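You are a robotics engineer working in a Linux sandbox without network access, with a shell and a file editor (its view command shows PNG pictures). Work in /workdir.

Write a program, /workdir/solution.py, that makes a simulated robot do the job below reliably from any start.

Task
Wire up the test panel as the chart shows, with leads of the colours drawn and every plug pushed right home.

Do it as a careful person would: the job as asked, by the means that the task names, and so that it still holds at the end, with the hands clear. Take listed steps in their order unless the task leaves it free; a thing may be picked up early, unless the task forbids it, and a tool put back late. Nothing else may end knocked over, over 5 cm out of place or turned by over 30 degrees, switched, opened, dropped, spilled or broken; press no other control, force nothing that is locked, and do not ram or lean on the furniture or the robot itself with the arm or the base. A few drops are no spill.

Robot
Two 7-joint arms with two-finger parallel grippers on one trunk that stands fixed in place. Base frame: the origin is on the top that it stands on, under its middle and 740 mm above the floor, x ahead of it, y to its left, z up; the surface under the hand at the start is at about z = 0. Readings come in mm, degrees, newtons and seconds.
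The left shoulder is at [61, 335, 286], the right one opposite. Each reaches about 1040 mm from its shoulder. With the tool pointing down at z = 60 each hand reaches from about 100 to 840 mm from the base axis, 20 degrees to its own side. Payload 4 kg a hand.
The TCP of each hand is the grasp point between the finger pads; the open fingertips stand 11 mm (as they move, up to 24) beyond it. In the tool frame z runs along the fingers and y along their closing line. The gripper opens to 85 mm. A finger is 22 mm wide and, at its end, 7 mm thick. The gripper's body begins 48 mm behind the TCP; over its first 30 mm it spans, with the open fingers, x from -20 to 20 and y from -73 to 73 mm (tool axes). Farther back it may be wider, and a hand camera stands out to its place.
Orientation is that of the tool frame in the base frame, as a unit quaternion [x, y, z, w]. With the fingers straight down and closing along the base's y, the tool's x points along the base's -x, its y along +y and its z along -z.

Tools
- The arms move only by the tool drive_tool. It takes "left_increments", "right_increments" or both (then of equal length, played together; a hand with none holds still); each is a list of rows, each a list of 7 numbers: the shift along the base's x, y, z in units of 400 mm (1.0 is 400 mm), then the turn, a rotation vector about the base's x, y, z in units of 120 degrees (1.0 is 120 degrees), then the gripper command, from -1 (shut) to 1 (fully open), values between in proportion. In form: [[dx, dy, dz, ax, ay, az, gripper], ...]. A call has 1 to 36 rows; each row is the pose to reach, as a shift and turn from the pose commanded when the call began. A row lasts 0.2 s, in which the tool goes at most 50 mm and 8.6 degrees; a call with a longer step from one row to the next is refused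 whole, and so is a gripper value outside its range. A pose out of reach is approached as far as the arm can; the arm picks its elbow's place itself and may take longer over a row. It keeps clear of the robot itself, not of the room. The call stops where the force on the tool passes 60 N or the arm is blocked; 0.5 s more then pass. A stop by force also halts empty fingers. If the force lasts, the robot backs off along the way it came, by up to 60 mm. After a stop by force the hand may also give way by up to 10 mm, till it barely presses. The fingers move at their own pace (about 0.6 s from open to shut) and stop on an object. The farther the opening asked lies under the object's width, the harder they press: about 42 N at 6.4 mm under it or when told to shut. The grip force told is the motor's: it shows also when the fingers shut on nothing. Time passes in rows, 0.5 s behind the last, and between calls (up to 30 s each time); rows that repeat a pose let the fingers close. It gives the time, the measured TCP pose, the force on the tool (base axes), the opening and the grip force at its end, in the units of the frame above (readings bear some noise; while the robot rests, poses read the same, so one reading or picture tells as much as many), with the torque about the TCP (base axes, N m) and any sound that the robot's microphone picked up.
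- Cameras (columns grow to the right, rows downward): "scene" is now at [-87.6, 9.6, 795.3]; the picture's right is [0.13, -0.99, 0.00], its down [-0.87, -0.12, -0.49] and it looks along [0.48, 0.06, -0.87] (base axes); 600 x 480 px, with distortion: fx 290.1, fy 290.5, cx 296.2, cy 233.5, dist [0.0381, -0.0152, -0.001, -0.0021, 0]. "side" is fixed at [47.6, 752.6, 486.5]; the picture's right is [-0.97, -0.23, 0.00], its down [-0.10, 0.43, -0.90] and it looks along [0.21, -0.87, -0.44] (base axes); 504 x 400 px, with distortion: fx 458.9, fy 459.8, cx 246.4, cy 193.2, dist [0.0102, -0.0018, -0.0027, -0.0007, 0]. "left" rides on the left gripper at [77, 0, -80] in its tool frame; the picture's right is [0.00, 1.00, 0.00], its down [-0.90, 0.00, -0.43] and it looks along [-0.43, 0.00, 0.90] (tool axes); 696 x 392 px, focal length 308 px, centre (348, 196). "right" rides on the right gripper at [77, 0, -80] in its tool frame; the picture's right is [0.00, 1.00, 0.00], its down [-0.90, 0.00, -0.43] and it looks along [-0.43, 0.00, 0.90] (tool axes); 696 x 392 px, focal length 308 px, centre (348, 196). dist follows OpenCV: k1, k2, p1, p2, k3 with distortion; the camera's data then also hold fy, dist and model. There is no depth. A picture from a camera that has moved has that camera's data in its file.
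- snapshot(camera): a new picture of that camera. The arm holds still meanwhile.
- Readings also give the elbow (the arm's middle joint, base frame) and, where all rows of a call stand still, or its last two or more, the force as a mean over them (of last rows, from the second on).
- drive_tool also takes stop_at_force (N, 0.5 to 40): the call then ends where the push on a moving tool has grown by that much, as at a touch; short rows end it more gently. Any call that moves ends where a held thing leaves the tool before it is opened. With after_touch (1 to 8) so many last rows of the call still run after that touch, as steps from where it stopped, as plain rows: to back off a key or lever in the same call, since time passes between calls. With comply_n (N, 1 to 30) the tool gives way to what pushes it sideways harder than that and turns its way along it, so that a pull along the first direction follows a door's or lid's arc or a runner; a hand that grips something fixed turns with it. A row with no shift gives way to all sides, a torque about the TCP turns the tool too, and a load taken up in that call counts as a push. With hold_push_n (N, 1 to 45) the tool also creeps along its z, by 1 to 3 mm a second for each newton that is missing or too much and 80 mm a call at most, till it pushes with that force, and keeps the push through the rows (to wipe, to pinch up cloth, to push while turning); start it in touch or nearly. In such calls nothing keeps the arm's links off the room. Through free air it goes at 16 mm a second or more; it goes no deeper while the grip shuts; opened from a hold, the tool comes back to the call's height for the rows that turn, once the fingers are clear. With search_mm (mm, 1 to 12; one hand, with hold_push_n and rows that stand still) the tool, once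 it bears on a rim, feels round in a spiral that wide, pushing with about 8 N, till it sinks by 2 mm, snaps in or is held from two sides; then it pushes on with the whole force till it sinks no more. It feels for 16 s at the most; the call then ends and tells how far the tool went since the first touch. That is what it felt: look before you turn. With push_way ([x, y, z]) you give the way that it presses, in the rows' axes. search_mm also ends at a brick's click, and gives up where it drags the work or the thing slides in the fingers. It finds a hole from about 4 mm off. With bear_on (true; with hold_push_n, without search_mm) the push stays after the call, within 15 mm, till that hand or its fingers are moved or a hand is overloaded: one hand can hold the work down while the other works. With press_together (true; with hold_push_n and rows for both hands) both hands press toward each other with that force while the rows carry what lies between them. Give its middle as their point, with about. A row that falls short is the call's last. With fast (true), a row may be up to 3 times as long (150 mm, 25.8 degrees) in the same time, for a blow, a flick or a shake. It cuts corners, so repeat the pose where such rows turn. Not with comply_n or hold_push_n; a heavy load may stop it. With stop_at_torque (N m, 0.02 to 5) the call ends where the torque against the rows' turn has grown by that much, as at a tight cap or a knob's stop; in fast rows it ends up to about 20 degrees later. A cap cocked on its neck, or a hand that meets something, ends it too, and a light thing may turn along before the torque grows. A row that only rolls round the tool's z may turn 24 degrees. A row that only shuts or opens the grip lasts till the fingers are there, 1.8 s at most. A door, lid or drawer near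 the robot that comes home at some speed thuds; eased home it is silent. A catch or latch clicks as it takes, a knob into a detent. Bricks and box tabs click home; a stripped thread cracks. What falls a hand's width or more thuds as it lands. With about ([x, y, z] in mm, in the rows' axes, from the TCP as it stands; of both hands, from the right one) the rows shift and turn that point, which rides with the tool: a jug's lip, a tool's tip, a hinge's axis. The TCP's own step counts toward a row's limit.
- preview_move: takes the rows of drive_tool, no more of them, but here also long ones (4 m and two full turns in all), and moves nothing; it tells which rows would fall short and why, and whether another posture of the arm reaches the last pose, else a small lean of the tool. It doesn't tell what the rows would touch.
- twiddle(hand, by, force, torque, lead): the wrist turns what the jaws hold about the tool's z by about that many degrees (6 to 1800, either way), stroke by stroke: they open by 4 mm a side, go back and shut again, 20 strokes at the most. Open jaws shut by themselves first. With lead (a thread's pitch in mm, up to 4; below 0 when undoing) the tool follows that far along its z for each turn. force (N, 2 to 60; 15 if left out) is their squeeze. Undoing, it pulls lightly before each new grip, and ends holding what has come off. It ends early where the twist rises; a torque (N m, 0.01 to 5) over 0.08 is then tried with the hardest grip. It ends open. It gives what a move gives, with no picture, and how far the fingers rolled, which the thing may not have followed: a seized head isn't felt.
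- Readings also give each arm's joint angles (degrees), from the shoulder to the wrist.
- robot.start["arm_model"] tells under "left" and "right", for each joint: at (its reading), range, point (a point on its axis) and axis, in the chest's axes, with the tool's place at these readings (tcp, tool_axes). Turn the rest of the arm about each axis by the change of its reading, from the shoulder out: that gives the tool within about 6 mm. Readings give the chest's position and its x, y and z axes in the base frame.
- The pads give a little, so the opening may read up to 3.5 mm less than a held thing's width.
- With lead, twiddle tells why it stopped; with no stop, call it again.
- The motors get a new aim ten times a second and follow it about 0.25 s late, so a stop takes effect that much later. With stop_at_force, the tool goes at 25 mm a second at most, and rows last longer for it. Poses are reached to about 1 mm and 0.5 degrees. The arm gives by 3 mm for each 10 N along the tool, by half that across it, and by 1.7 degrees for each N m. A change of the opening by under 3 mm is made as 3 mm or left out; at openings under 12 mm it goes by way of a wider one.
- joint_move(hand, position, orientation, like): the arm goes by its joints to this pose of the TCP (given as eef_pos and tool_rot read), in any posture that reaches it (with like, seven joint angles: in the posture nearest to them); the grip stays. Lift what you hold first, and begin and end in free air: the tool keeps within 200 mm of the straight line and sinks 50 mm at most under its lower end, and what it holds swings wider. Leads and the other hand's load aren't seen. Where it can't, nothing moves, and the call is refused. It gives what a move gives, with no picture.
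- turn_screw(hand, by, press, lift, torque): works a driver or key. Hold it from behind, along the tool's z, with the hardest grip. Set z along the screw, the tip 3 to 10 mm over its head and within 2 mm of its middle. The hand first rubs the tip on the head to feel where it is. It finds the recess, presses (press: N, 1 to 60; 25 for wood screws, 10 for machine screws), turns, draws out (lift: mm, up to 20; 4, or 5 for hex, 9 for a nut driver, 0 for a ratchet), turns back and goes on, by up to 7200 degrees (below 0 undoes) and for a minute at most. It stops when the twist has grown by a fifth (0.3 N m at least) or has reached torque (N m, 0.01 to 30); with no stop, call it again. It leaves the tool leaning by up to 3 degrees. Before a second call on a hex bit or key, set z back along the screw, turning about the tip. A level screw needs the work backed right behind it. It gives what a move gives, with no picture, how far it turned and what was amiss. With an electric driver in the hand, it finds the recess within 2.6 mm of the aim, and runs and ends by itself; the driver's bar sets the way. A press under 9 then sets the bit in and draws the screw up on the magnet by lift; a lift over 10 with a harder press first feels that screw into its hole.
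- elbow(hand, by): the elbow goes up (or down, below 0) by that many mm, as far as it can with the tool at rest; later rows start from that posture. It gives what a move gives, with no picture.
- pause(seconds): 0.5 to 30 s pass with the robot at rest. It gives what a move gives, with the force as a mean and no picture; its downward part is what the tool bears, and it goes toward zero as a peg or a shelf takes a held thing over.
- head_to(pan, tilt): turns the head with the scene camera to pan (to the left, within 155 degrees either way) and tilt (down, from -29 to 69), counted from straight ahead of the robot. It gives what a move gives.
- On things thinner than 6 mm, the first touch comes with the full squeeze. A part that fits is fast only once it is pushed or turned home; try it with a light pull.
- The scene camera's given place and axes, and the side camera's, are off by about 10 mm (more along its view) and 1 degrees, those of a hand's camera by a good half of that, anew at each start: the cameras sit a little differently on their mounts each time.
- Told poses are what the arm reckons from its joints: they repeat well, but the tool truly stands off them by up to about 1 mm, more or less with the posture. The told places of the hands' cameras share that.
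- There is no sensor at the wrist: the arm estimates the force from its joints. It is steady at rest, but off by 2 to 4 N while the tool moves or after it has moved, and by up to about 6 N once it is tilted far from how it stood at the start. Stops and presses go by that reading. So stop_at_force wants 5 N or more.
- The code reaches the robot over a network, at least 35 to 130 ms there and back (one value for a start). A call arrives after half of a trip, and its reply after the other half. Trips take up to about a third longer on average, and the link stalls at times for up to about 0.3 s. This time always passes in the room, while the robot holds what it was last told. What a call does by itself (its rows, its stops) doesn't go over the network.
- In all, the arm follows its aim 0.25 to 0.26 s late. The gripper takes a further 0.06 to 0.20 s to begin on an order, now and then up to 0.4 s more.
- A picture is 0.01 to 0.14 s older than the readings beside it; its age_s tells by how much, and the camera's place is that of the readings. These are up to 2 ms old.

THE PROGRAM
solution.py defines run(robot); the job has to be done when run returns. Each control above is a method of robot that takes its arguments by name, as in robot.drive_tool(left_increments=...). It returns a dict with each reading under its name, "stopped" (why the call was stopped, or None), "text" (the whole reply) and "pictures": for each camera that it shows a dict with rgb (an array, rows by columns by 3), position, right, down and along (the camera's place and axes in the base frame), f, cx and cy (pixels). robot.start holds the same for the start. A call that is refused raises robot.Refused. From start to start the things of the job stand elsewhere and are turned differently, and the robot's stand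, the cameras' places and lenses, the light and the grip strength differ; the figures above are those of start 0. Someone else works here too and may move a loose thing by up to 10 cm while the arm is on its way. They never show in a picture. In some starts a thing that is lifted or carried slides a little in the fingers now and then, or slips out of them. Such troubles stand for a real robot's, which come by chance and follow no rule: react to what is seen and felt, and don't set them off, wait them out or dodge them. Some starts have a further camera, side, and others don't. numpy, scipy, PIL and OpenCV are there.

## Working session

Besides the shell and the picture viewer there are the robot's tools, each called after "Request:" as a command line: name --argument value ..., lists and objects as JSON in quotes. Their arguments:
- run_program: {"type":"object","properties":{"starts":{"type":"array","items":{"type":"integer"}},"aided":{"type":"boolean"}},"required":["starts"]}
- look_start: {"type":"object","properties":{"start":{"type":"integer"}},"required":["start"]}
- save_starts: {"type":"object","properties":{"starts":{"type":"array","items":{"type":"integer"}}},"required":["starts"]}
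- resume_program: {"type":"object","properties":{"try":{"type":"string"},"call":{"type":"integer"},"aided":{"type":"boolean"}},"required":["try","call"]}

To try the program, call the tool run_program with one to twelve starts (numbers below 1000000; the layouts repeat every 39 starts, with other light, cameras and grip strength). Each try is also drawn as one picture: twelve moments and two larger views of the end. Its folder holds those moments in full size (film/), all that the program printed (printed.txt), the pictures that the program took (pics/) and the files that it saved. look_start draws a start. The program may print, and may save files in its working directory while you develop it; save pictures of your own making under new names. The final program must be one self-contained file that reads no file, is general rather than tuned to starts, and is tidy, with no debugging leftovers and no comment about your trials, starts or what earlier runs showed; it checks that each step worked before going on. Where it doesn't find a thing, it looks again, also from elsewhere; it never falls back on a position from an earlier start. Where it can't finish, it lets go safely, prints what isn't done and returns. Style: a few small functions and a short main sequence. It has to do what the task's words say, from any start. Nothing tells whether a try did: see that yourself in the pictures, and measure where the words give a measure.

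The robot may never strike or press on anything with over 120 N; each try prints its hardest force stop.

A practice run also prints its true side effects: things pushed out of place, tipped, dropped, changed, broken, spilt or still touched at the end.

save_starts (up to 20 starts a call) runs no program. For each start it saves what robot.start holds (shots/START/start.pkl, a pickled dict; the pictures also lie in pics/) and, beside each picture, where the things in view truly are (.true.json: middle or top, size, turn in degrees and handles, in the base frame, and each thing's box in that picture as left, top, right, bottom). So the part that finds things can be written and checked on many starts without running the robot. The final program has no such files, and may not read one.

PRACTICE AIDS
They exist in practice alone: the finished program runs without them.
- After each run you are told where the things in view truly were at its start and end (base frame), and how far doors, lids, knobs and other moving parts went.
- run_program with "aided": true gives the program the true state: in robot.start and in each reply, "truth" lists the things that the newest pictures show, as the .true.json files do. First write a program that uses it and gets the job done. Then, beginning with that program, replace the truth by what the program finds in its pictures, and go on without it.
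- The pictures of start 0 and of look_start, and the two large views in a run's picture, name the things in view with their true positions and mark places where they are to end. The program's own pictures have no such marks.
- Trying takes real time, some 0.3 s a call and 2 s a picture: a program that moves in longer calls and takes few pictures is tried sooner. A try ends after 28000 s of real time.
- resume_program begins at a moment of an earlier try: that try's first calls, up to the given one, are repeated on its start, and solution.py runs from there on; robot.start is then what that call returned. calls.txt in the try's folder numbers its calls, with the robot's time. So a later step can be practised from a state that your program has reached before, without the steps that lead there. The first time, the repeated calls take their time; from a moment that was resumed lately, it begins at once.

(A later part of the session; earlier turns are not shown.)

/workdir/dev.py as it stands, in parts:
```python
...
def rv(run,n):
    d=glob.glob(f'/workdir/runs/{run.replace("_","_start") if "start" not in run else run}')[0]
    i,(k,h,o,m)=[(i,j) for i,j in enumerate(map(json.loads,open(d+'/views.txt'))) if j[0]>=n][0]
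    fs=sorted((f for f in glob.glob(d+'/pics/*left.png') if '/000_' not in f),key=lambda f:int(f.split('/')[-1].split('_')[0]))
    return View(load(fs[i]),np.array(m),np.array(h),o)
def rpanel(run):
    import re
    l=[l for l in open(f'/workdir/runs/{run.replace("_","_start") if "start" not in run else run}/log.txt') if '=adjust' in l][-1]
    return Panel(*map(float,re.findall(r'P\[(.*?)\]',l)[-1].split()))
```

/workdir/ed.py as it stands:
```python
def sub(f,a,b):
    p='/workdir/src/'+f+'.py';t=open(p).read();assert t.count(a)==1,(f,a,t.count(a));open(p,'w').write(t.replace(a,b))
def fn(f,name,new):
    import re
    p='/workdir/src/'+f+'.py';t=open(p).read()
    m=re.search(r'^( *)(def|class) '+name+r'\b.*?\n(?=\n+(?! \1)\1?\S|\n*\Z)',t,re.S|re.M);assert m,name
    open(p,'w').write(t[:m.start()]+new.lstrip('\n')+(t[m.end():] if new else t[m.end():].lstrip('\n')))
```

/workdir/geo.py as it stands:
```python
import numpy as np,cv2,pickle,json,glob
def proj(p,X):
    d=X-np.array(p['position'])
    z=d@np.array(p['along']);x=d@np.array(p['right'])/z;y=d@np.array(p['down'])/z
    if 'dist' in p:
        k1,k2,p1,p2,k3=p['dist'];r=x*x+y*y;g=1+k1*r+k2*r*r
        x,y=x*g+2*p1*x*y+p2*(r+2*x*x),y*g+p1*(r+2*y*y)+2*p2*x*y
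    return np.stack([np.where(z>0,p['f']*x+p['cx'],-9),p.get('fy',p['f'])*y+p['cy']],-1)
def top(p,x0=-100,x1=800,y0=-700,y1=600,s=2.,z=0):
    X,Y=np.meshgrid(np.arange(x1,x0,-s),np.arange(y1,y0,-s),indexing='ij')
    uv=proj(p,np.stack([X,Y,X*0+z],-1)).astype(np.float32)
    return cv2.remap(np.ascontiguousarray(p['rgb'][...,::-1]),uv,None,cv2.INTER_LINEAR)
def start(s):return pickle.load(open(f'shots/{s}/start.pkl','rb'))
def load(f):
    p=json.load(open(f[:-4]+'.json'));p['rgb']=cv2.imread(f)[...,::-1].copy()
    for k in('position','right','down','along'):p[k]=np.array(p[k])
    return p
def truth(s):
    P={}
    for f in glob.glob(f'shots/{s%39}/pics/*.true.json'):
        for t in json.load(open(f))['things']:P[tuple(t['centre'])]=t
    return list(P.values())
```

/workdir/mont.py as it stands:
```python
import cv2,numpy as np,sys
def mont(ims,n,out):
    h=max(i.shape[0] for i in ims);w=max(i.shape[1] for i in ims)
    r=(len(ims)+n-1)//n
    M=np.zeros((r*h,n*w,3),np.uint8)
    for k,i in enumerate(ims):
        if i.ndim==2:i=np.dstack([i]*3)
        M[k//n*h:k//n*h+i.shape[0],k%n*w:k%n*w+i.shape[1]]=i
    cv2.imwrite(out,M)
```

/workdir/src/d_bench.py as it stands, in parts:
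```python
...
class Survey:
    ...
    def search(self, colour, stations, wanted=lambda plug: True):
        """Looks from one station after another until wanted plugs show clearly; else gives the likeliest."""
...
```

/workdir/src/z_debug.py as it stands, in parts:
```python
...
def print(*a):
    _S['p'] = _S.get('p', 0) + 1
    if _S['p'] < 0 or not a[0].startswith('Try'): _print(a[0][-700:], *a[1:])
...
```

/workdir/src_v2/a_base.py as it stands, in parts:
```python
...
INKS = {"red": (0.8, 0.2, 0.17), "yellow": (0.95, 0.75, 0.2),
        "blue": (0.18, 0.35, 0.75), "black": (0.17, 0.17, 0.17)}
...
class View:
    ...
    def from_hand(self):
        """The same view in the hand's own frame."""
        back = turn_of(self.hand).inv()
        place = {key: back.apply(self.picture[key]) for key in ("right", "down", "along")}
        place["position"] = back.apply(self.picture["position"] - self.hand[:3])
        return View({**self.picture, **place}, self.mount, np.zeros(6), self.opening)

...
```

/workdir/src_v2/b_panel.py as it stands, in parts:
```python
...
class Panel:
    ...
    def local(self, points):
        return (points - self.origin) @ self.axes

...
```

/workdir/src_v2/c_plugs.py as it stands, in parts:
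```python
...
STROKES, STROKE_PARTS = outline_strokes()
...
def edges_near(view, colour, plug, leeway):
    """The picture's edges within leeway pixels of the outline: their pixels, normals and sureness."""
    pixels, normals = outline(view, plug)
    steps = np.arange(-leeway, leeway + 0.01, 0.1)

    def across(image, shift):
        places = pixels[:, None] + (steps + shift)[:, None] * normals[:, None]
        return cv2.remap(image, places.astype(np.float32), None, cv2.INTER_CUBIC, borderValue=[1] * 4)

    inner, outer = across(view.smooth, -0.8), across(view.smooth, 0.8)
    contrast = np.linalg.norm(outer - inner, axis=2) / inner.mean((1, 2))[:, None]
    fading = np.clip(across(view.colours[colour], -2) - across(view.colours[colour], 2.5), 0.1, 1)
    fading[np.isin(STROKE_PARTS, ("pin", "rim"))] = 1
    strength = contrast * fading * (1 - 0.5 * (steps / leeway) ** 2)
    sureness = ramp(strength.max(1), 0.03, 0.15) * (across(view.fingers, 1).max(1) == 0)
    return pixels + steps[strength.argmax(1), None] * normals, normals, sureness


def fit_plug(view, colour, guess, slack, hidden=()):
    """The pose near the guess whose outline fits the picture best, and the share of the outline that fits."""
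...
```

View /workdir/v/m.png

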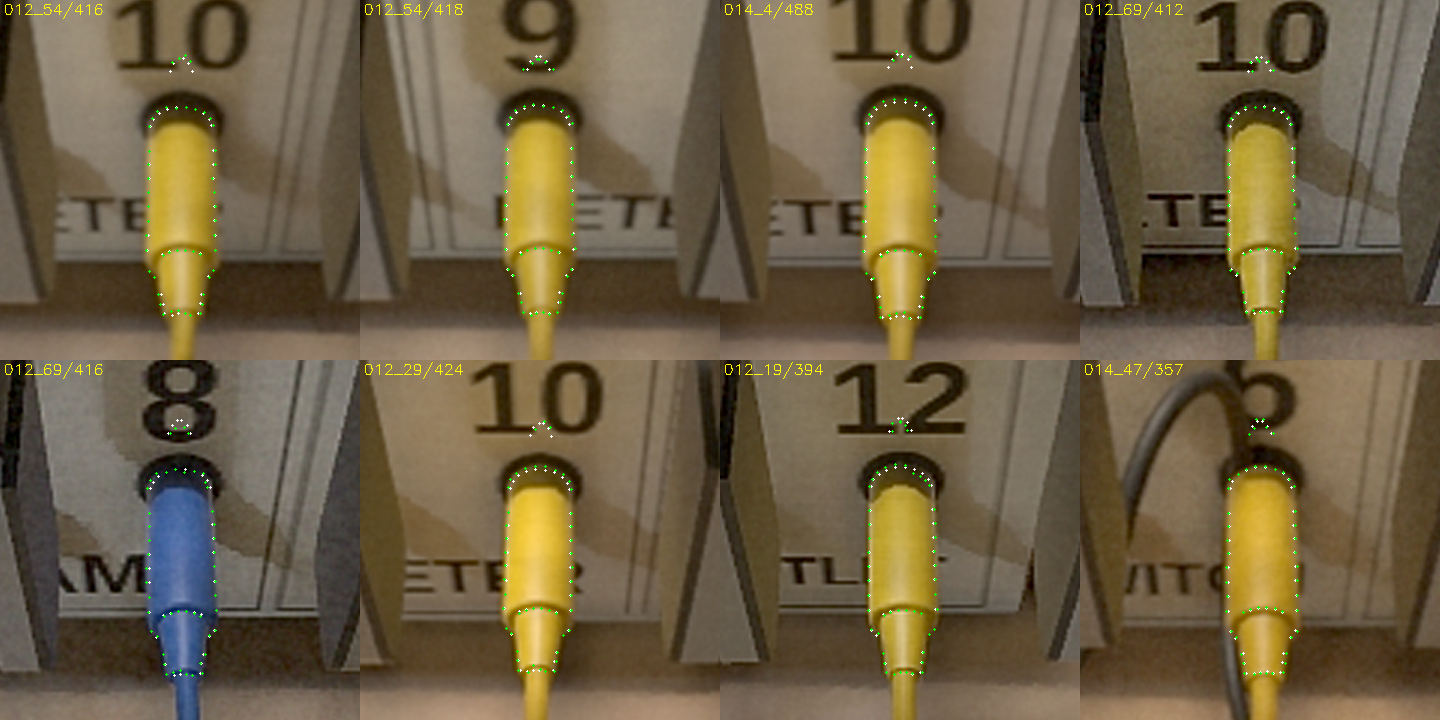

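```bash
cd /workdir && python - <<'EOF'
from ed import *
sub('c_plugs','''    fading[np.isin(STROKE_PARTS, ("pin", "rim"))] = 1
''','''    fading[STROKE_PARTS == "pin"] = 1
    fading[STROKE_PARTS == "rim"] = np.where(inner.sum(2) > outer.sum(2), 1, 0.3)[STROKE_PARTS == "rim"]
''')
EOF
cat > t26.py <<'EOF'
exec(open('dev.py').read())
import re,collections
from multiprocessing import Pool
def one(d):
    run=d.split('/')[-1];out=[]
    try:P=rpanel(run)
    except Exception:return []
    for l in open(d+'/log.txt'):
        m=re.search(r'=fit_plug v(\d+) (\w+) \[(.*?)\] \(([^)]*)\) (\(front pin\) )?-> \(\[(.*?)\] (\S+)\)',l)
        if m and m[4][:3] in sys.argv[1].split(','):
            v=rv(run,int(m[1]));g=np.array(m[3].split(),float);old=np.array(m[6].split(),float)
            p,q=fit_plug(v.from_hand() if abs(g[0])<30 else v,m[2],g,np.array(m[4].split(),float),('front','pin') if m[5] else ())
            out.append((run,m[1],m[2],m[4][:3],-12-P.local(p[:3])[0],-12-P.local(old[:3])[0],q,float(m[7]),p-old))
    return out
with Pool(2) as pool:R=sum(pool.map(one,sorted(glob.glob('runs/01[24]_start*'))),[])
for k in sys.argv[1].split(','):
  for c in INKS:
    A=np.array([r[4:8] for r in R if r[2]==c and r[3]==k]);D=np.array([r[8] for r in R if r[2]==c and r[3]==k])
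    if k=='4 1':print(c,len(A),'new',np.percentile(A[:,0],[0,5,50,90,95,98]),'old',np.percentile(A[:,1],[0,5,50,90,95,98]),'q',np.percentile(A[:,2],[0,5,50]),np.percentile(A[:,3],[0,5,50]))
    else:print(k,c,len(A),'q',np.percentile(A[:,2],[0,5,50]),np.percentile(A[:,3],[0,5,50]),D.mean(0),np.percentile(abs(D),95,axis=0))
for r in R:
    if r[3]=='4 1' and r[4]>.5:print(r[:3],np.round(r[4:8],2))
EOF
time python t26.py "4 1,4 4,3 1"
```

```text
red 144 new [-0.11  0.41  0.96  1.37  1.55  1.83] old [-1.4  -1.   -0.5  -0.2   0.    0.29] q [0.9  0.94 1.  ] [0.83 0.97 1.  ]
yellow 145 new [0.11 0.45 1.03 1.46 1.57 2.2 ] old [-1.1  -0.8  -0.34  0.26  0.91  1.35] q [0.92 0.97 1.  ] [0.92 0.97 1.  ]
blue 72 new [0.03 0.33 0.91 1.49 1.8  1.94] old [-1.2  -1.1  -0.6   0.39  0.5   0.8 ] q [0.94 0.97 1.  ] [0.92 0.97 1.  ]
black 69 new [0.12 0.36 0.9  1.45 1.5  1.64] old [-1.27 -1.06 -0.57  0.    0.07  0.19] q [0.77 0.82 0.9 ] [0.81 0.85 0.93]
4 4 red 79 q [0.81 0.93 0.99] [0.81 0.93 1.  ] [-0.32  0.19  0.11  0.05  1.85] [0.6  0.53 0.3  0.27 2.51]
4 4 yellow 97 q [0.65 0.87 0.98] [0.57 0.87 1.  ] [-0.29  0.19  0.1   0.09  1.76] [0.64 0.63 0.25 0.42 2.47]
4 4 blue 55 q [0.8  0.9  0.98] [0.87 0.9  0.98] [-0.2   0.11  0.07  0.06  1.71] [0.61 0.53 0.26 0.44 3.05]
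4 4 black 38 q [0.53 0.59 0.94] [0.49 0.63 0.95] [-0.3   0.16  0.07  0.1   1.9 ] [0.65 0.51 0.19 0.88 2.67]
3 1 red 77 q [0.52 0.56 0.61] [0.54 0.56 0.61] [-0.3  -0.    0.03  0.04  1.15] [0.58 0.14 0.12 0.19 2.34]
3 1 yellow 91 q [0.35 0.52 0.6 ] [0.52 0.54 0.61] [-0.31  0.02  0.02  0.02  1.08] [0.6  0.16 0.11 0.19 2.47]
3 1 blue 54 q [0.41 0.44 0.59] [0.42 0.48 0.6 ] [-0.21  0.01  0.01  0.02  0.99] [0.62 0.12 0.12 0.28 2.84]
3 1 black 35 q [0.29 0.41 0.55] [0.28 0.4  0.55] [-0.32 -0.03  0.04  0.05  1.19] [0.75 0.25 0.12 0.27 2.42]
('012_start12', '86', 'red') [ 1.42 -0.1   1.    1.  ]
('012_start12', '111', 'red') [ 1.32 -0.1   0.94  1.  ]
('012_start12', '140', 'red') [1.71 0.4  1.   1.  ]
('012_start12', '164', 'red') [ 0.84 -0.6   1.    0.97]
('012_start12', '193', 'black') [ 0.91 -0.5   0.91  0.95]
('012_start12', '219', 'black') [ 1.22 -0.1   0.97  0.96]
('012_start12', '248', 'yellow') [ 0.75 -0.5   1.    1.  ]
('012_start12', '273', 'yellow') [ 0.7  -0.7   0.97  1.  ]
('012_start12', '307', 'blue') [ 1.15 -0.2   1.    0.97]
('012_start12', '333', 'blue') [1.06 1.   1.   0.97]
('012_start12', '369', 'yellow') [ 0.96 -0.3   1.    1.  ]
('012_start12', '396', 'yellow') [1.41 0.1  0.97 1.  ]
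('012_start12', '398', 'yellow') [1.44 0.1  0.97 1.  ]
('012_start12', '400', 'blue') [1.48 0.   1.   1.  ]
('012_start12', '402', 'yellow') [ 1.07 -0.3   1.    0.97]
('012_start12', '404', 'yellow') [ 1.12 -0.2   0.97  1.  ]
('012_start12', '406', 'blue') [ 1.1 -0.3  1.   1. ]
('012_start12', '408', 'black') [1.4  0.1  0.91 0.92]
('012_start12', '410', 'yellow') [ 1.08 -0.3   1.    1.  ]
('012_start12', '412', 'red') [ 1.14 -0.3   1.    1.  ]
('012_start12', '414', 'black') [ 1.01 -0.4   0.93  0.94]
('012_start12', '416', 'red') [ 1.22 -0.1   1.    1.  ]
('012_start12', '418', 'red') [ 0.92 -0.4   1.    1.  ]
('012_start12', '420', 'red') [ 0.93 -0.5   0.97  0.97]
('012_start19', '86', 'red') [ 0.82 -0.6   0.94  1.  ]
('012_start19', '138', 'red') [ 0.75 -0.6   1.    1.  ]
('012_start19', '164', 'red') [ 1.09 -0.3   1.    1.  ]
('012_start19', '273', 'yellow') [ 0.58 -0.7   1.    1.  ]
('012_start19', '333', 'blue') [ 1.22 -0.2   0.94  0.97]
('012_start19', '366', 'yellow') [ 0.54 -0.7   0.97  1.  ]
('012_start19', '392', 'yellow') [ 0.73 -0.5   0.97  1.  ]
('012_start19', '394', 'yellow') [0.62 0.6  0.97 0.97]
('012_start19', '396', 'blue') [0.65 0.5  0.97 0.92]
('012_start19', '400', 'yellow') [ 0.67 -0.5   1.    1.  ]
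('012_start19', '402', 'blue') [ 0.5 -0.7  1.   1. ]
('012_start19', '404', 'black') [ 0.75 -0.6   0.97  0.97]
('012_start19', '406', 'yellow') [ 0.74 -0.5   1.    1.  ]
('012_start19', '408', 'red') [ 0.96 -0.3   1.    1.  ]
('012_start19', '410', 'black') [ 0.75 -0.6   0.95  0.91]
('012_start19', '414', 'red') [ 0.54 -0.7   0.97  1.  ]
('012_start19', '416', 'red') [ 0.67 -0.8   0.92  0.97]
('012_start20', '85', 'red') [ 0.87 -0.7   1.    1.  ]
('012_start20', '110', 'red') [ 0.96 -0.6   0.97  1.  ]
('012_start20', '140', 'red') [ 1.34 -0.2   0.97  1.  ]
('012_start20', '165', 'red') [ 0.92 -0.5   0.97  1.  ]
('012_start20', '195', 'black') [ 1.44 -0.1   0.95  1.  ]
('012_start20', '220', 'black') [ 1.25 -0.1   0.92  0.92]
('012_start20', '249', 'yellow') [ 0.69 -0.7   1.    1.  ]
('012_start20', '274', 'yellow') [ 0.92 -0.4   1.    1.  ]
('012_start20', '331', 'blue') [ 1.06 -0.3   0.99  1.  ]
('012_start20', '365', 'yellow') [1.79 0.5  1.   1.  ]
('012_start20', '391', 'yellow') [ 0.94 -0.5   1.    1.  ]
('012_start20', '393', 'yellow') [ 0.79 -0.6   1.    1.  ]
('012_start20', '395', 'blue') [ 1.22 -0.3   1.    1.  ]
('012_start20', '397', 'yellow') [1.33 0.   1.   1.  ]
('012_start20', '399', 'yellow') [1.51 0.1  1.   1.  ]
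('012_start20', '401', 'blue') [ 1.02 -0.4   1.    1.  ]
('012_start20', '403', 'black') [ 1.48 -0.1   0.82  0.91]
('012_start20', '405', 'yellow') [ 0.69 -0.7   1.    1.  ]
('012_start20', '407', 'red') [ 0.69 -0.7   1.    1.  ]
('012_start20', '409', 'black') [ 1.18 -0.3   0.95  0.99]
('012_start20', '411', 'red') [ 1.04 -0.3   1.    1.  ]
('012_start20', '413', 'red') [ 0.91 -0.6   0.97  1.  ]
('012_start20', '415', 'red') [ 0.89 -0.6   1.    1.  ]
('012_start29', '85', 'red') [ 1.04 -0.56  0.94  1.  ]
('012_start29', '111', 'red') [ 1.27 -0.23  1.    1.  ]
('012_start29', '139', 'red') [ 0.64 -0.8   1.    1.  ]
('012_start29', '164', 'red') [ 0.56 -0.9   0.97  1.  ]
('012_start29', '194', 'black') [1.6  0.03 0.92 0.93]
('012_start29', '220', 'black') [ 1.41 -0.16  0.9   0.94]
('012_start29', '302', 'yellow') [1.84 0.57 1.   1.  ]
('012_start29', '334', 'blue') [ 0.7 -0.8  1.   1. ]
('012_start29', '361', 'blue') [1.75 0.4  1.   1.  ]
('012_start29', '392', 'yellow') [ 0.74 -0.67  1.    1.  ]
('012_start29', '418', 'yellow') [ 1.03 -0.34  0.97  1.  ]
('012_start29', '420', 'yellow') [ 0.98 -0.34  1.    1.  ]
('012_start29', '422', 'blue') [1.86 0.4  1.   1.  ]
('012_start29', '424', 'yellow') [0.87 0.83 1.   0.97]
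('012_start29', '426', 'yellow') [1.45 0.17 0.97 1.  ]
('012_start29', '428', 'blue') [ 0.78 -0.7   0.97  1.  ]
('012_start29', '430', 'black') [ 1.2  -0.26  0.87  0.85]
('012_start29', '432', 'yellow') [ 0.84 -0.54  1.    1.  ]
('012_start29', '434', 'red') [ 1.07 -0.3   1.    1.  ]
('012_start29', '436', 'black') [ 0.79 -0.57  0.97  0.92]
('012_start29', '438', 'red') [ 1.26 -0.23  1.    1.  ]
('012_start29', '440', 'red') [ 0.62 -0.7   1.    1.  ]
('012_start29', '442', 'red') [ 1.09 -0.46  0.94  1.  ]
('012_start36', '86', 'red') [ 1.23 -0.3   1.    1.  ]
('012_start36', '110', 'red') [ 0.59 -0.9   0.97  1.  ]
('012_start36', '139', 'red') [ 1.15 -0.3   1.    1.  ]
('012_start36', '163', 'red') [ 0.68 -0.8   1.    1.  ]
('012_start36', '191', 'black') [ 0.7  -0.6   0.83  0.89]
('012_start36', '216', 'black') [ 0.82 -0.5   0.9   0.97]
('012_start36', '246', 'yellow') [1.32 0.   1.   1.  ]
('012_start36', '272', 'yellow') [1.47 0.2  1.   1.  ]
('012_start36', '331', 'blue') [1.47 0.1  1.   1.  ]
('012_start36', '363', 'yellow') [ 0.95 -0.4   1.    1.  ]
('012_start36', '387', 'yellow') [ 1.18 -0.2   1.    1.  ]
('012_start36', '389', 'yellow') [ 1.23 -0.2   1.    1.  ]
('012_start36', '391', 'blue') [1.28 0.   1.   1.  ]
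('012_start36', '393', 'yellow') [ 0.88 -0.5   1.    1.  ]
('012_start36', '395', 'yellow') [1.35 0.1  1.   1.  ]
('012_start36', '397', 'blue') [ 0.92 -0.4   1.    1.  ]
('012_start36', '399', 'black') [ 1.   -0.3   0.87  0.91]
('012_start36', '401', 'yellow') [ 1.1 -0.2  1.   1. ]
('012_start36', '403', 'red') [ 0.86 -0.4   1.    1.  ]
('012_start36', '405', 'black') [ 0.73 -0.6   0.86  0.85]
('012_start36', '407', 'red') [ 0.72 -0.7   1.    1.  ]
('012_start36', '409', 'red') [ 0.9 -0.6  1.   1. ]
('012_start36', '411', 'red') [ 0.74 -0.8   1.    1.  ]
('012_start47', '86', 'red') [ 0.57 -1.1   0.97  1.  ]
('012_start47', '111', 'red') [ 1.37 -0.3   1.    1.  ]
('012_start47', '141', 'red') [ 1.16 -0.4   1.    1.  ]
('012_start47', '167', 'red') [ 1.14 -0.6   1.    1.  ]
('012_start47', '221', 'black') [ 0.63 -1.    0.85  0.95]
('012_start47', '338', 'yellow') [ 0.88 -0.6   1.    1.  ]
('012_start47', '364', 'yellow') [ 1.09 -0.5   1.    1.  ]
('012_start47', '399', 'blue') [ 0.65 -1.    1.    0.97]
('012_start47', '425', 'blue') [ 0.66 -1.    1.    1.  ]
('012_start47', '458', 'yellow') [1.56 0.   1.   0.97]
('012_start47', '484', 'yellow') [ 1.04 -0.4   1.    1.  ]
('012_start47', '486', 'yellow') [ 1.11 -0.4   0.97  1.  ]
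('012_start47', '488', 'blue') [ 0.67 -0.8   1.    1.  ]
('012_start47', '490', 'yellow') [ 1.3  -0.2   0.97  1.  ]
('012_start47', '492', 'yellow') [ 1.28 -0.2   0.97  1.  ]
('012_start47', '494', 'blue') [ 0.9  -0.8   0.99  1.  ]
('012_start47', '496', 'yellow') [ 1.  -0.5  1.   1. ]
('012_start47', '498', 'red') [ 1.23 -0.4   0.9   0.86]
('012_start47', '500', 'black') [ 0.99 -0.5   0.95  0.95]
('012_start47', '502', 'red') [ 1.39 -0.2   1.    1.  ]
('012_start47', '504', 'red') [ 0.83 -0.8   1.    1.  ]
('012_start47', '506', 'red') [ 1.09 -0.5   0.97  1.  ]
('012_start47', '584', 'yellow') [ 0.92 -0.6   1.    1.  ]
('012_start47', '586', 'blue') [ 0.7 -0.9  1.   1. ]
('012_start47', '588', 'yellow') [ 0.88 -0.6   1.    0.97]
('012_start47', '590', 'yellow') [ 1.05 -0.4   1.    1.  ]
('012_start47', '592', 'blue') [ 1.04 -0.5   1.    1.  ]
('012_start47', '594', 'yellow') [ 1.02 -0.5   1.    1.  ]
('012_start47', '596', 'red') [ 1.21 -0.5   0.92  0.89]
('012_start47', '598', 'black') [ 0.76 -0.6   0.9   0.9 ]
('012_start47', '600', 'red') [ 1.26 -0.3   1.    1.  ]
('012_start47', '602', 'red') [ 1.18 -0.3   1.    1.  ]
('012_start47', '604', 'red') [ 0.97 -0.7   0.97  0.97]
('012_start47', '678', 'yellow') [ 0.91 -0.6   0.97  1.  ]
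('012_start47', '682', 'yellow') [ 0.99 -0.5   1.    1.  ]
('012_start47', '684', 'yellow') [ 1.05 -0.4   1.    1.  ]
('012_start47', '686', 'blue') [ 0.55 -1.    1.    1.  ]
('012_start47', '688', 'yellow') [ 0.86 -0.5   0.97  1.  ]
('012_start47', '690', 'red') [ 1.13 -0.5   0.91  0.91]
('012_start47', '692', 'black') [ 0.93 -0.6   0.95  0.89]
('012_start47', '694', 'red') [ 0.97 -0.6   1.    1.  ]
('012_start47', '696', 'red') [ 1.  -0.5  1.   1. ]
('012_start47', '698', 'red') [ 1.21 -0.4   0.94  1.  ]
('012_start54', '86', 'red') [1.82 0.24 1.   1.  ]
('012_start54', '112', 'red') [1.91 0.27 0.97 1.  ]
('012_start54', '140', 'red') [ 1.51 -0.2   0.99  1.  ]
('012_start54', '164', 'red') [ 1.23 -0.4   1.    1.  ]
('012_start54', '192', 'black') [ 0.95 -0.47  0.88  0.88]
('012_start54', '218', 'black') [1.66 0.24 0.91 0.93]
('012_start54', '246', 'yellow') [ 1.3  -0.14  0.97  1.  ]
('012_start54', '290', 'yellow') [1.55 0.17 0.97 1.  ]
('012_start54', '325', 'blue') [1.89 0.3  0.98 1.  ]
('012_start54', '351', 'blue') [ 0.81 -0.7   0.95  1.  ]
('012_start54', '382', 'yellow') [ 1.01 -0.37  1.    1.  ]
('012_start54', '410', 'yellow') [ 1.37 -0.04  1.    1.  ]
('012_start54', '412', 'yellow') [1.45 0.06 1.   1.  ]
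('012_start54', '414', 'blue') [1.   0.8  0.99 0.94]
('012_start54', '416', 'yellow') [1.45 1.33 0.97 0.94]
('012_start54', '418', 'yellow') [1.37 1.27 0.99 0.99]
('012_start54', '420', 'blue') [ 1.23 -0.2   0.99  1.  ]
('012_start54', '422', 'black') [ 1.15 -0.16  0.88  0.93]
('012_start54', '424', 'yellow') [ 0.79 -0.53  1.    1.  ]
('012_start54', '426', 'red') [ 0.84 -0.7   0.98  1.  ]
('012_start54', '428', 'black') [ 0.95 -0.57  0.89  0.94]
('012_start54', '430', 'red') [ 1.46 -0.03  1.    1.  ]
('012_start54', '432', 'red') [ 1.04 -0.4   1.    1.  ]
('012_start54', '434', 'red') [ 1.19 -0.46  0.97  1.  ]
('012_start61', '85', 'red') [ 0.75 -0.9   0.99  1.  ]
('012_start61', '110', 'red') [ 1.1  -0.5   0.97  1.  ]
('012_start61', '138', 'red') [ 1.28 -0.3   0.99  1.  ]
('012_start61', '163', 'red') [ 0.88 -0.8   0.98  1.  ]
('012_start61', '193', 'black') [ 0.93 -0.5   0.87  0.89]
('012_start61', '218', 'black') [ 0.64 -0.6   0.8   0.88]
('012_start61', '247', 'yellow') [ 1.04 -0.5   0.99  1.  ]
('012_start61', '273', 'yellow') [ 1.04 -0.5   1.    1.  ]
('012_start61', '308', 'blue') [ 0.5  -1.    0.96  1.  ]
('012_start61', '333', 'blue') [ 0.61 -1.    0.98  1.  ]
('012_start61', '364', 'yellow') [ 0.56 -0.9   0.96  1.  ]
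('012_start61', '389', 'yellow') [ 1.12 -0.3   0.96  1.  ]
('012_start61', '391', 'yellow') [ 1.22 -0.3   0.98  1.  ]
('012_start61', '393', 'blue') [ 0.79 -0.8   0.98  1.  ]
('012_start61', '395', 'yellow') [ 0.72 -0.8   0.97  1.  ]
('012_start61', '397', 'yellow') [ 1.13 -0.4   0.99  1.  ]
('012_start61', '399', 'blue') [ 0.84 -0.6   0.94  1.  ]
('012_start61', '401', 'black') [ 0.9  -0.5   0.77  0.9 ]
('012_start61', '403', 'yellow') [ 0.68 -0.7   0.96  1.  ]
('012_start61', '405', 'red') [ 1.23 -0.4   0.99  1.  ]
('012_start61', '407', 'black') [ 1.11 -0.3   0.86  0.92]
('012_start61', '409', 'red') [ 1.18 -0.3   0.98  1.  ]
('012_start61', '411', 'red') [ 1.05 -0.5   0.98  1.  ]
('012_start61', '413', 'red') [ 0.96 -0.7   0.94  1.  ]
('012_start69', '87', 'red') [ 0.69 -0.66  1.    1.  ]
('012_start69', '112', 'red') [ 1.12 -0.23  1.    1.  ]
('012_start69', '168', 'red') [ 0.76 -0.5   1.    1.  ]
('012_start69', '220', 'black') [ 0.64 -0.57  0.9   0.95]
('012_start69', '248', 'yellow') [ 0.98 -0.24  1.    1.  ]
('012_start69', '275', 'yellow') [1.27 0.07 1.   1.  ]
('012_start69', '332', 'blue') [ 0.86 -0.4   1.    1.  ]
('012_start69', '366', 'yellow') [1.34 0.13 1.   1.  ]
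('012_start69', '406', 'yellow') [ 1.07 -0.14  1.    1.  ]
('012_start69', '408', 'yellow') [ 0.88 -0.34  0.97  1.  ]
('012_start69', '410', 'blue') [ 1.06 -0.3   0.97  1.  ]
('012_start69', '412', 'yellow') [1.02 0.93 1.   0.97]
('012_start69', '414', 'yellow') [1.33 0.07 0.94 1.  ]
('012_start69', '416', 'blue') [0.92 0.8  1.   0.97]
('012_start69', '418', 'black') [ 0.68 -0.57  0.82  0.96]
('012_start69', '420', 'yellow') [ 0.68 -0.54  1.    1.  ]
('012_start69', '422', 'red') [ 0.96 -0.2   1.    1.  ]
('012_start69', '426', 'red') [ 0.76 -0.53  1.    1.  ]
('012_start69', '428', 'red') [ 0.53 -0.7   1.    1.  ]
('012_start69', '430', 'red') [ 0.69 -0.66  0.97  1.  ]
('014_start17', '109', 'red') [ 0.68 -0.96  1.    1.  ]
('014_start17', '139', 'red') [ 0.86 -0.83  0.97  1.  ]
('014_start17', '222', 'red') [ 0.63 -1.    1.    1.  ]
('014_start17', '285', 'black') [ 0.6  -0.87  0.91  0.91]
('014_start17', '323', 'yellow') [1.57 0.06 1.   1.  ]
('014_start17', '354', 'yellow') [2.09 0.57 1.   1.  ]
('014_start17', '394', 'blue') [ 0.92 -0.6   1.    1.  ]
('014_start17', '425', 'blue') [ 0.74 -0.8   0.99  1.  ]
('014_start17', '464', 'yellow') [ 1.08 -0.37  0.97  1.  ]
('014_start17', '495', 'yellow') [ 1.51 -0.04  0.97  1.  ]
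('014_start17', '498', 'yellow') [1.49 0.06 1.   1.  ]
('014_start17', '501', 'blue') [ 1.07 -0.5   0.99  1.  ]
('014_start17', '504', 'yellow') [ 1.4  -0.17  0.97  1.  ]
('014_start17', '507', 'yellow') [ 1.42 -0.03  1.    1.  ]
('014_start17', '510', 'blue') [ 0.95 -0.5   0.97  1.  ]
('014_start17', '513', 'black') [ 1.39 -0.07  0.93  0.87]
('014_start17', '516', 'yellow') [ 1.09 -0.53  1.    1.  ]
('014_start17', '519', 'red') [ 1.18 -0.3   1.    1.  ]
('014_start17', '525', 'red') [ 1.03 -0.43  1.    1.  ]
('014_start17', '528', 'red') [ 0.82 -0.7   0.98  1.  ]
('014_start17', '531', 'red') [ 0.72 -0.86  0.99  1.  ]
('014_start18', '177', 'red') [ 0.6 -0.7  1.   1. ]
('014_start18', '243', 'black') [ 1.09 -0.17  0.97  0.94]
('014_start18', '337', 'yellow') [ 0.55 -0.63  1.    1.  ]
('014_start18', '407', 'blue') [ 0.85 -0.5   1.    1.  ]
('014_start18', '446', 'yellow') [ 0.69 -0.57  1.    1.  ]
('014_start18', '477', 'yellow') [ 0.94 -0.34  1.    1.  ]
('014_start18', '480', 'yellow') [ 0.9  -0.44  1.    1.  ]
('014_start18', '483', 'blue') [ 0.64 -0.7   1.    1.  ]
('014_start18', '486', 'yellow') [ 0.74 -0.47  1.    1.  ]
('014_start18', '489', 'yellow') [ 0.66 -0.63  1.    1.  ]
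('014_start18', '492', 'blue') [ 0.54 -0.8   1.    1.  ]
('014_start18', '495', 'black') [ 0.66 -0.66  0.9   0.91]
('014_start18', '501', 'red') [ 0.72 -0.6   1.    1.  ]
('014_start18', '510', 'red') [ 0.5 -0.9  1.   1. ]
('014_start18', '513', 'red') [ 0.52 -0.86  0.97  1.  ]
('014_start2', '109', 'red') [ 1.37 -0.2   0.97  1.  ]
('014_start2', '137', 'red') [ 0.85 -0.7   1.    1.  ]
('014_start2', '191', 'red') [ 0.89 -0.5   1.    1.  ]
('014_start2', '222', 'red') [1.53 0.   1.   1.  ]
('014_start2', '263', 'black') [5.6  5.3  0.91 0.94]
('014_start2', '277', 'black') [1.48 0.   0.87 0.86]
('014_start2', '306', 'black') [ 1.04 -0.4   0.95  0.95]
('014_start2', '341', 'yellow') [ 1.01 -0.4   0.97  1.  ]
('014_start2', '373', 'yellow') [ 0.99 -0.3   1.    1.  ]
('014_start2', '456', 'blue') [1.76 0.3  0.97 1.  ]
('014_start2', '489', 'blue') [ 0.8 -0.7  1.   1. ]
('014_start2', '529', 'yellow') [ 0.82 -0.6   1.    1.  ]
('014_start2', '558', 'yellow') [ 0.88 -0.5   1.    1.  ]
('014_start2', '561', 'yellow') [ 0.83 -0.5   1.    1.  ]
('014_start2', '564', 'blue') [ 0.95 -0.6   0.97  0.97]
('014_start2', '567', 'yellow') [ 0.9 -0.5  1.   1. ]
('014_start2', '570', 'yellow') [ 1.06 -0.3   0.97  1.  ]
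('014_start2', '573', 'blue') [ 1.36 -0.2   0.99  1.  ]
('014_start2', '576', 'black') [ 0.86 -0.6   0.87  0.94]
('014_start2', '579', 'yellow') [ 0.95 -0.5   0.97  1.  ]
('014_start2', '582', 'red') [ 1.28 -0.2   0.94  1.  ]
('014_start2', '585', 'black') [ 1.27 -0.2   0.87  0.89]
('014_start2', '588', 'red') [ 0.83 -0.6   0.97  1.  ]
('014_start2', '591', 'red') [ 1.09 -0.5   0.97  1.  ]
('014_start2', '594', 'red') [ 1.38 -0.2   0.97  1.  ]
('014_start4', '112', 'red') [2.23 0.7  0.92 0.97]
('014_start4', '142', 'red') [ 0.88 -0.7   1.    1.  ]
('014_start4', '177', 'red') [1.6 0.2 1.  1. ]
('014_start4', '206', 'red') [ 0.67 -0.8   1.    1.  ]
('014_start4', '271', 'black') [ 0.81 -0.6   0.86  0.93]
('014_start4', '305', 'yellow') [ 1.17 -0.2   1.    1.  ]
('014_start4', '335', 'yellow') [ 1.04 -0.4   1.    1.  ]
('014_start4', '376', 'blue') [ 0.96 -0.6   0.97  1.  ]
('014_start4', '407', 'blue') [ 0.86 -0.7   0.97  1.  ]
('014_start4', '448', 'yellow') [ 1.21 -0.1   1.    1.  ]
('014_start4', '479', 'yellow') [1.29 0.   1.   1.  ]
('014_start4', '482', 'yellow') [ 1.22 -0.1   1.    1.  ]
('014_start4', '488', 'yellow') [1.31 1.1  1.   0.94]
('014_start4', '491', 'yellow') [ 0.93 -0.3   1.    1.  ]
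('014_start4', '494', 'blue') [ 1.17 -0.3   1.    1.  ]
('014_start4', '497', 'black') [ 0.84 -0.6   0.91  0.93]
('014_start4', '500', 'yellow') [ 1.05 -0.2   1.    1.  ]
('014_start4', '503', 'red') [ 1.09 -0.3   1.    1.  ]
('014_start4', '506', 'black') [ 1.17 -0.3   0.94  0.98]
('014_start4', '509', 'red') [ 1.01 -0.5   1.    1.  ]
('014_start4', '512', 'red') [ 1.13 -0.3   1.    1.  ]
('014_start4', '515', 'red') [1.55 0.   1.   1.  ]
('014_start47', '108', 'red') [ 1.16 -0.4   1.    1.  ]
('014_start47', '138', 'red') [ 1.29 -0.4   1.    1.  ]
('014_start47', '173', 'red') [ 1.3  -0.2   1.    0.97]
('014_start47', '202', 'red') [ 0.83 -0.8   1.    1.  ]
('014_start47', '285', 'black') [ 0.62 -1.    0.9   0.93]
('014_start47', '316', 'black') [ 1.14 -0.3   0.83  0.95]
('014_start47', '357', 'yellow') [3.34 1.9  0.97 1.  ]
('014_start47', '379', 'yellow') [3.01 1.5  0.97 1.  ]
('014_start47', '411', 'yellow') [ 0.92 -0.6   1.    1.  ]
('014_start47', '449', 'blue') [ 0.93 -0.7   1.    1.  ]
('014_start47', '480', 'blue') [1.99 0.4  1.   1.  ]
('014_start47', '539', 'yellow') [ 1.33 -0.2   1.    0.97]
('014_start47', '588', 'yellow') [ 1.32 -0.2   1.    1.  ]
('014_start47', '591', 'yellow') [ 1.32 -0.2   1.    1.  ]
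('014_start47', '594', 'blue') [ 1.49 -0.1   1.    1.  ]
('014_start47', '597', 'yellow') [ 1.15 -0.4   1.    1.  ]
('014_start47', '600', 'yellow') [ 1.09 -0.4   0.97  1.  ]
('014_start47', '603', 'blue') [ 1.06 -0.5   1.    1.  ]
('014_start47', '606', 'black') [ 1.28 -0.4   0.93  0.92]
('014_start47', '609', 'yellow') [3.04 1.6  1.   1.  ]
('014_start47', '612', 'red') [ 1.21 -0.2   0.9   0.83]
('014_start47', '615', 'black') [1.   0.1  0.77 0.9 ]
('014_start47', '618', 'red') [ 1.36 -0.2   1.    1.  ]
('014_start47', '621', 'red') [ 1.12 -0.4   1.    1.  ]
('014_start47', '624', 'red') [ 0.77 -0.9   0.97  1.  ]
('014_start5', '110', 'red') [ 1.06 -0.4   0.97  1.  ]
('014_start5', '140', 'red') [1.73 0.2  0.94 1.  ]
('014_start5', '214', 'red') [ 0.56 -0.9   1.    1.  ]
('014_start5', '243', 'red') [ 0.7  -0.8   0.97  1.  ]
('014_start5', '279', 'black') [ 1.09 -0.3   0.89  0.93]
('014_start5', '308', 'black') [ 0.55 -0.8   0.95  0.9 ]
('014_start5', '364', 'yellow') [ 1.09 -0.3   0.97  1.  ]
('014_start5', '394', 'yellow') [ 0.82 -0.6   1.    1.  ]
('014_start5', '435', 'blue') [ 1.21 -0.3   1.    1.  ]
('014_start5', '564', 'yellow') [ 0.58 -0.7   1.    1.  ]
('014_start5', '596', 'yellow') [ 1.07 -0.3   0.92  1.  ]
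('014_start5', '599', 'yellow') [ 1.12 -0.2   0.94  1.  ]
('014_start5', '602', 'blue') [ 0.87 -0.6   0.97  1.  ]
('014_start5', '605', 'yellow') [ 0.93 -0.4   1.    1.  ]
('014_start5', '608', 'yellow') [ 0.79 -0.5   1.    1.  ]
('014_start5', '611', 'blue') [ 0.76 -0.7   1.    1.  ]
('014_start5', '614', 'black') [ 0.7  -0.7   0.89  0.82]
('014_start5', '617', 'yellow') [ 0.69 -0.6   1.    1.  ]
('014_start5', '620', 'red') [ 0.72 -0.8   0.97  1.  ]
('014_start5', '623', 'black') [ 0.85 -0.6   0.95  1.  ]
('014_start5', '626', 'red') [ 1.19 -0.2   0.97  1.  ]
('014_start5', '629', 'red') [ 0.85 -0.7   1.    1.  ]
('014_start5', '632', 'red') [ 0.93 -0.6   0.97  1.  ]
('014_start68', '127', 'red') [ 0.54 -1.    0.97  1.  ]
('014_start68', '156', 'red') [ 1.09 -0.4   1.    1.  ]
('014_start68', '191', 'red') [1.9 0.5 1.  1. ]
('014_start68', '253', 'red') [ 0.83 -0.6   1.    1.  ]
('014_start68', '316', 'black') [1.46 0.   0.94 0.93]
('014_start68', '352', 'yellow') [1.54 0.2  1.   1.  ]
('014_start68', '383', 'yellow') [1.77 0.4  1.   1.  ]
('014_start68', '423', 'blue') [1.71 0.2  1.   1.  ]
('014_start68', '454', 'blue') [2.03 0.5  1.   1.  ]
('014_start68', '526', 'yellow') [ 0.54 -0.8   1.    1.  ]
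('014_start68', '557', 'yellow') [1.38 0.   1.   1.  ]
('014_start68', '560', 'yellow') [1.39 0.   0.97 1.  ]
('014_start68', '563', 'blue') [ 1.38 -0.1   1.    1.  ]
('014_start68', '566', 'yellow') [ 1.03 -0.2   1.    1.  ]
('014_start68', '569', 'yellow') [1.4 0.2 1.  1. ]
('014_start68', '572', 'blue') [ 1.29 -0.1   1.    1.  ]
('014_start68', '575', 'black') [1.52 0.   0.89 0.9 ]
('014_start68', '578', 'yellow') [ 0.96 -0.3   1.    1.  ]
('014_start68', '581', 'red') [ 1.19 -0.2   0.97  1.  ]
('014_start68', '584', 'black') [ 1.22 -0.3   0.89  0.96]
('014_start68', '587', 'red') [ 0.86 -0.5   1.    1.  ]
('014_start68', '590', 'red') [ 0.99 -0.4   0.97  1.  ]
('014_start68', '593', 'red') [ 0.81 -0.7   0.94  1.  ]
('014_start69', '170', 'red') [ 0.59 -0.7   1.    1.  ]
('014_start69', '269', 'red') [ 0.95 -0.3   1.    1.  ]
('014_start69', '299', 'red') [ 0.71 -0.5   1.    1.  ]
('014_start69', '592', 'yellow') [1.33 1.2  1.   0.92]
('014_start69', '624', 'yellow') [ 0.75 -0.5   1.    1.  ]
('014_start69', '627', 'yellow') [ 0.59 -0.7   0.97  1.  ]
('014_start69', '633', 'yellow') [ 0.72 -0.5   1.    1.  ]
('014_start69', '642', 'black') [ 0.64 -0.6   0.84  0.89]
('014_start69', '645', 'yellow') [ 0.6 -0.6  1.   1. ]
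('014_start69', '648', 'red') [ 1.11 -0.1   1.    1.  ]
('014_start69', '654', 'red') [ 0.61 -0.7   0.97  1.  ]
('014_start69', '657', 'red') [ 0.71 -0.4   1.    0.97]
('014_start69', '660', 'red') [ 0.72 -0.6   1.    1.  ]
real	0m34.018s
user	1m0.863s
sys	0m1.680s
```

```bash
cd /workdir && python - <<'EOF'
from ed import *
sub('c_plugs','inner.sum(2) > outer.sum(2)','outer.sum(2) > inner.sum(2)')
EOF
python t26.py "4 1,4 4,3 1" | cut -c1-170 | head -22
```

```text
red 144 new [-1.45 -0.98 -0.53 -0.16  0.02  0.27] old [-1.4  -1.   -0.5  -0.2   0.    0.29] q [0.89 0.97 1.  ] [0.83 0.97 1.  ]
yellow 145 new [-1.12 -0.84 -0.4   0.1   0.21  0.7 ] old [-1.1  -0.8  -0.34  0.26  0.91  1.35] q [0.97 1.   1.  ] [0.92 0.97 1.  ]
blue 72 new [-1.26 -1.08 -0.63  0.07  0.31  0.39] old [-1.2  -1.1  -0.6   0.39  0.5   0.8 ] q [0.94 0.97 1.  ] [0.92 0.97 1.  ]
black 69 new [-1.39 -1.06 -0.56 -0.09  0.04  0.21] old [-1.27 -1.06 -0.57  0.    0.07  0.19] q [0.85 0.86 0.93] [0.81 0.85 0.93]
4 4 red 79 q [0.79 0.97 1.  ] [0.81 0.93 1.  ] [ 0.04 -0.01  0.02  0.   -0.27] [0.3  0.08 0.16 0.19 1.84]
4 4 yellow 97 q [0.57 0.88 1.  ] [0.57 0.87 1.  ] [ 0.04 -0.01 -0.01 -0.01 -0.24] [0.49 0.18 0.16 0.15 1.85]
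4 4 blue 55 q [0.81 0.9  1.  ] [0.87 0.9  0.98] [ 0.03  0.02  0.   -0.03 -0.42] [0.31 0.18 0.12 0.23 2.81]
4 4 black 38 q [0.59 0.64 0.96] [0.49 0.63 0.95] [ 0.05 -0.02  0.01  0.12 -0.08] [0.29 0.1  0.1  1.03 1.36]
3 1 red 77 q [0.52 0.56 0.62] [0.54 0.56 0.61] [ 0.04  0.01 -0.01 -0.02 -0.18] [0.41 0.09 0.09 0.14 1.73]
3 1 yellow 91 q [0.52 0.55 0.61] [0.52 0.54 0.61] [ 0.02  0.01 -0.02 -0.02  0.02] [0.37 0.08 0.09 0.11 1.59]
3 1 blue 54 q [0.43 0.48 0.6 ] [0.42 0.48 0.6 ] [ 0.14  0.01 -0.01 -0.03 -0.37] [0.62 0.15 0.08 0.23 2.13]
3 1 black 35 q [0.34 0.42 0.54] [0.28 0.4  0.55] [ 0.05  0.01  0.   -0.02 -0.1 ] [0.21 0.08 0.09 0.15 0.52]
('012_start29', '302', 'yellow') [0.52 0.57 1.   1.  ]
('014_start17', '354', 'yellow') [0.58 0.57 1.   1.  ]
('014_start2', '263', 'black') [5.32 5.3  0.94 0.94]
('014_start4', '112', 'red') [0.73 0.7  0.97 0.97]
('014_start47', '357', 'yellow') [1.84 1.9  1.   1.  ]
('014_start47', '379', 'yellow') [1.51 1.5  1.   1.  ]
('014_start47', '609', 'yellow') [1.54 1.6  1.   1.  ]
('014_start68', '454', 'blue') [0.57 0.5  1.   1.  ]
```

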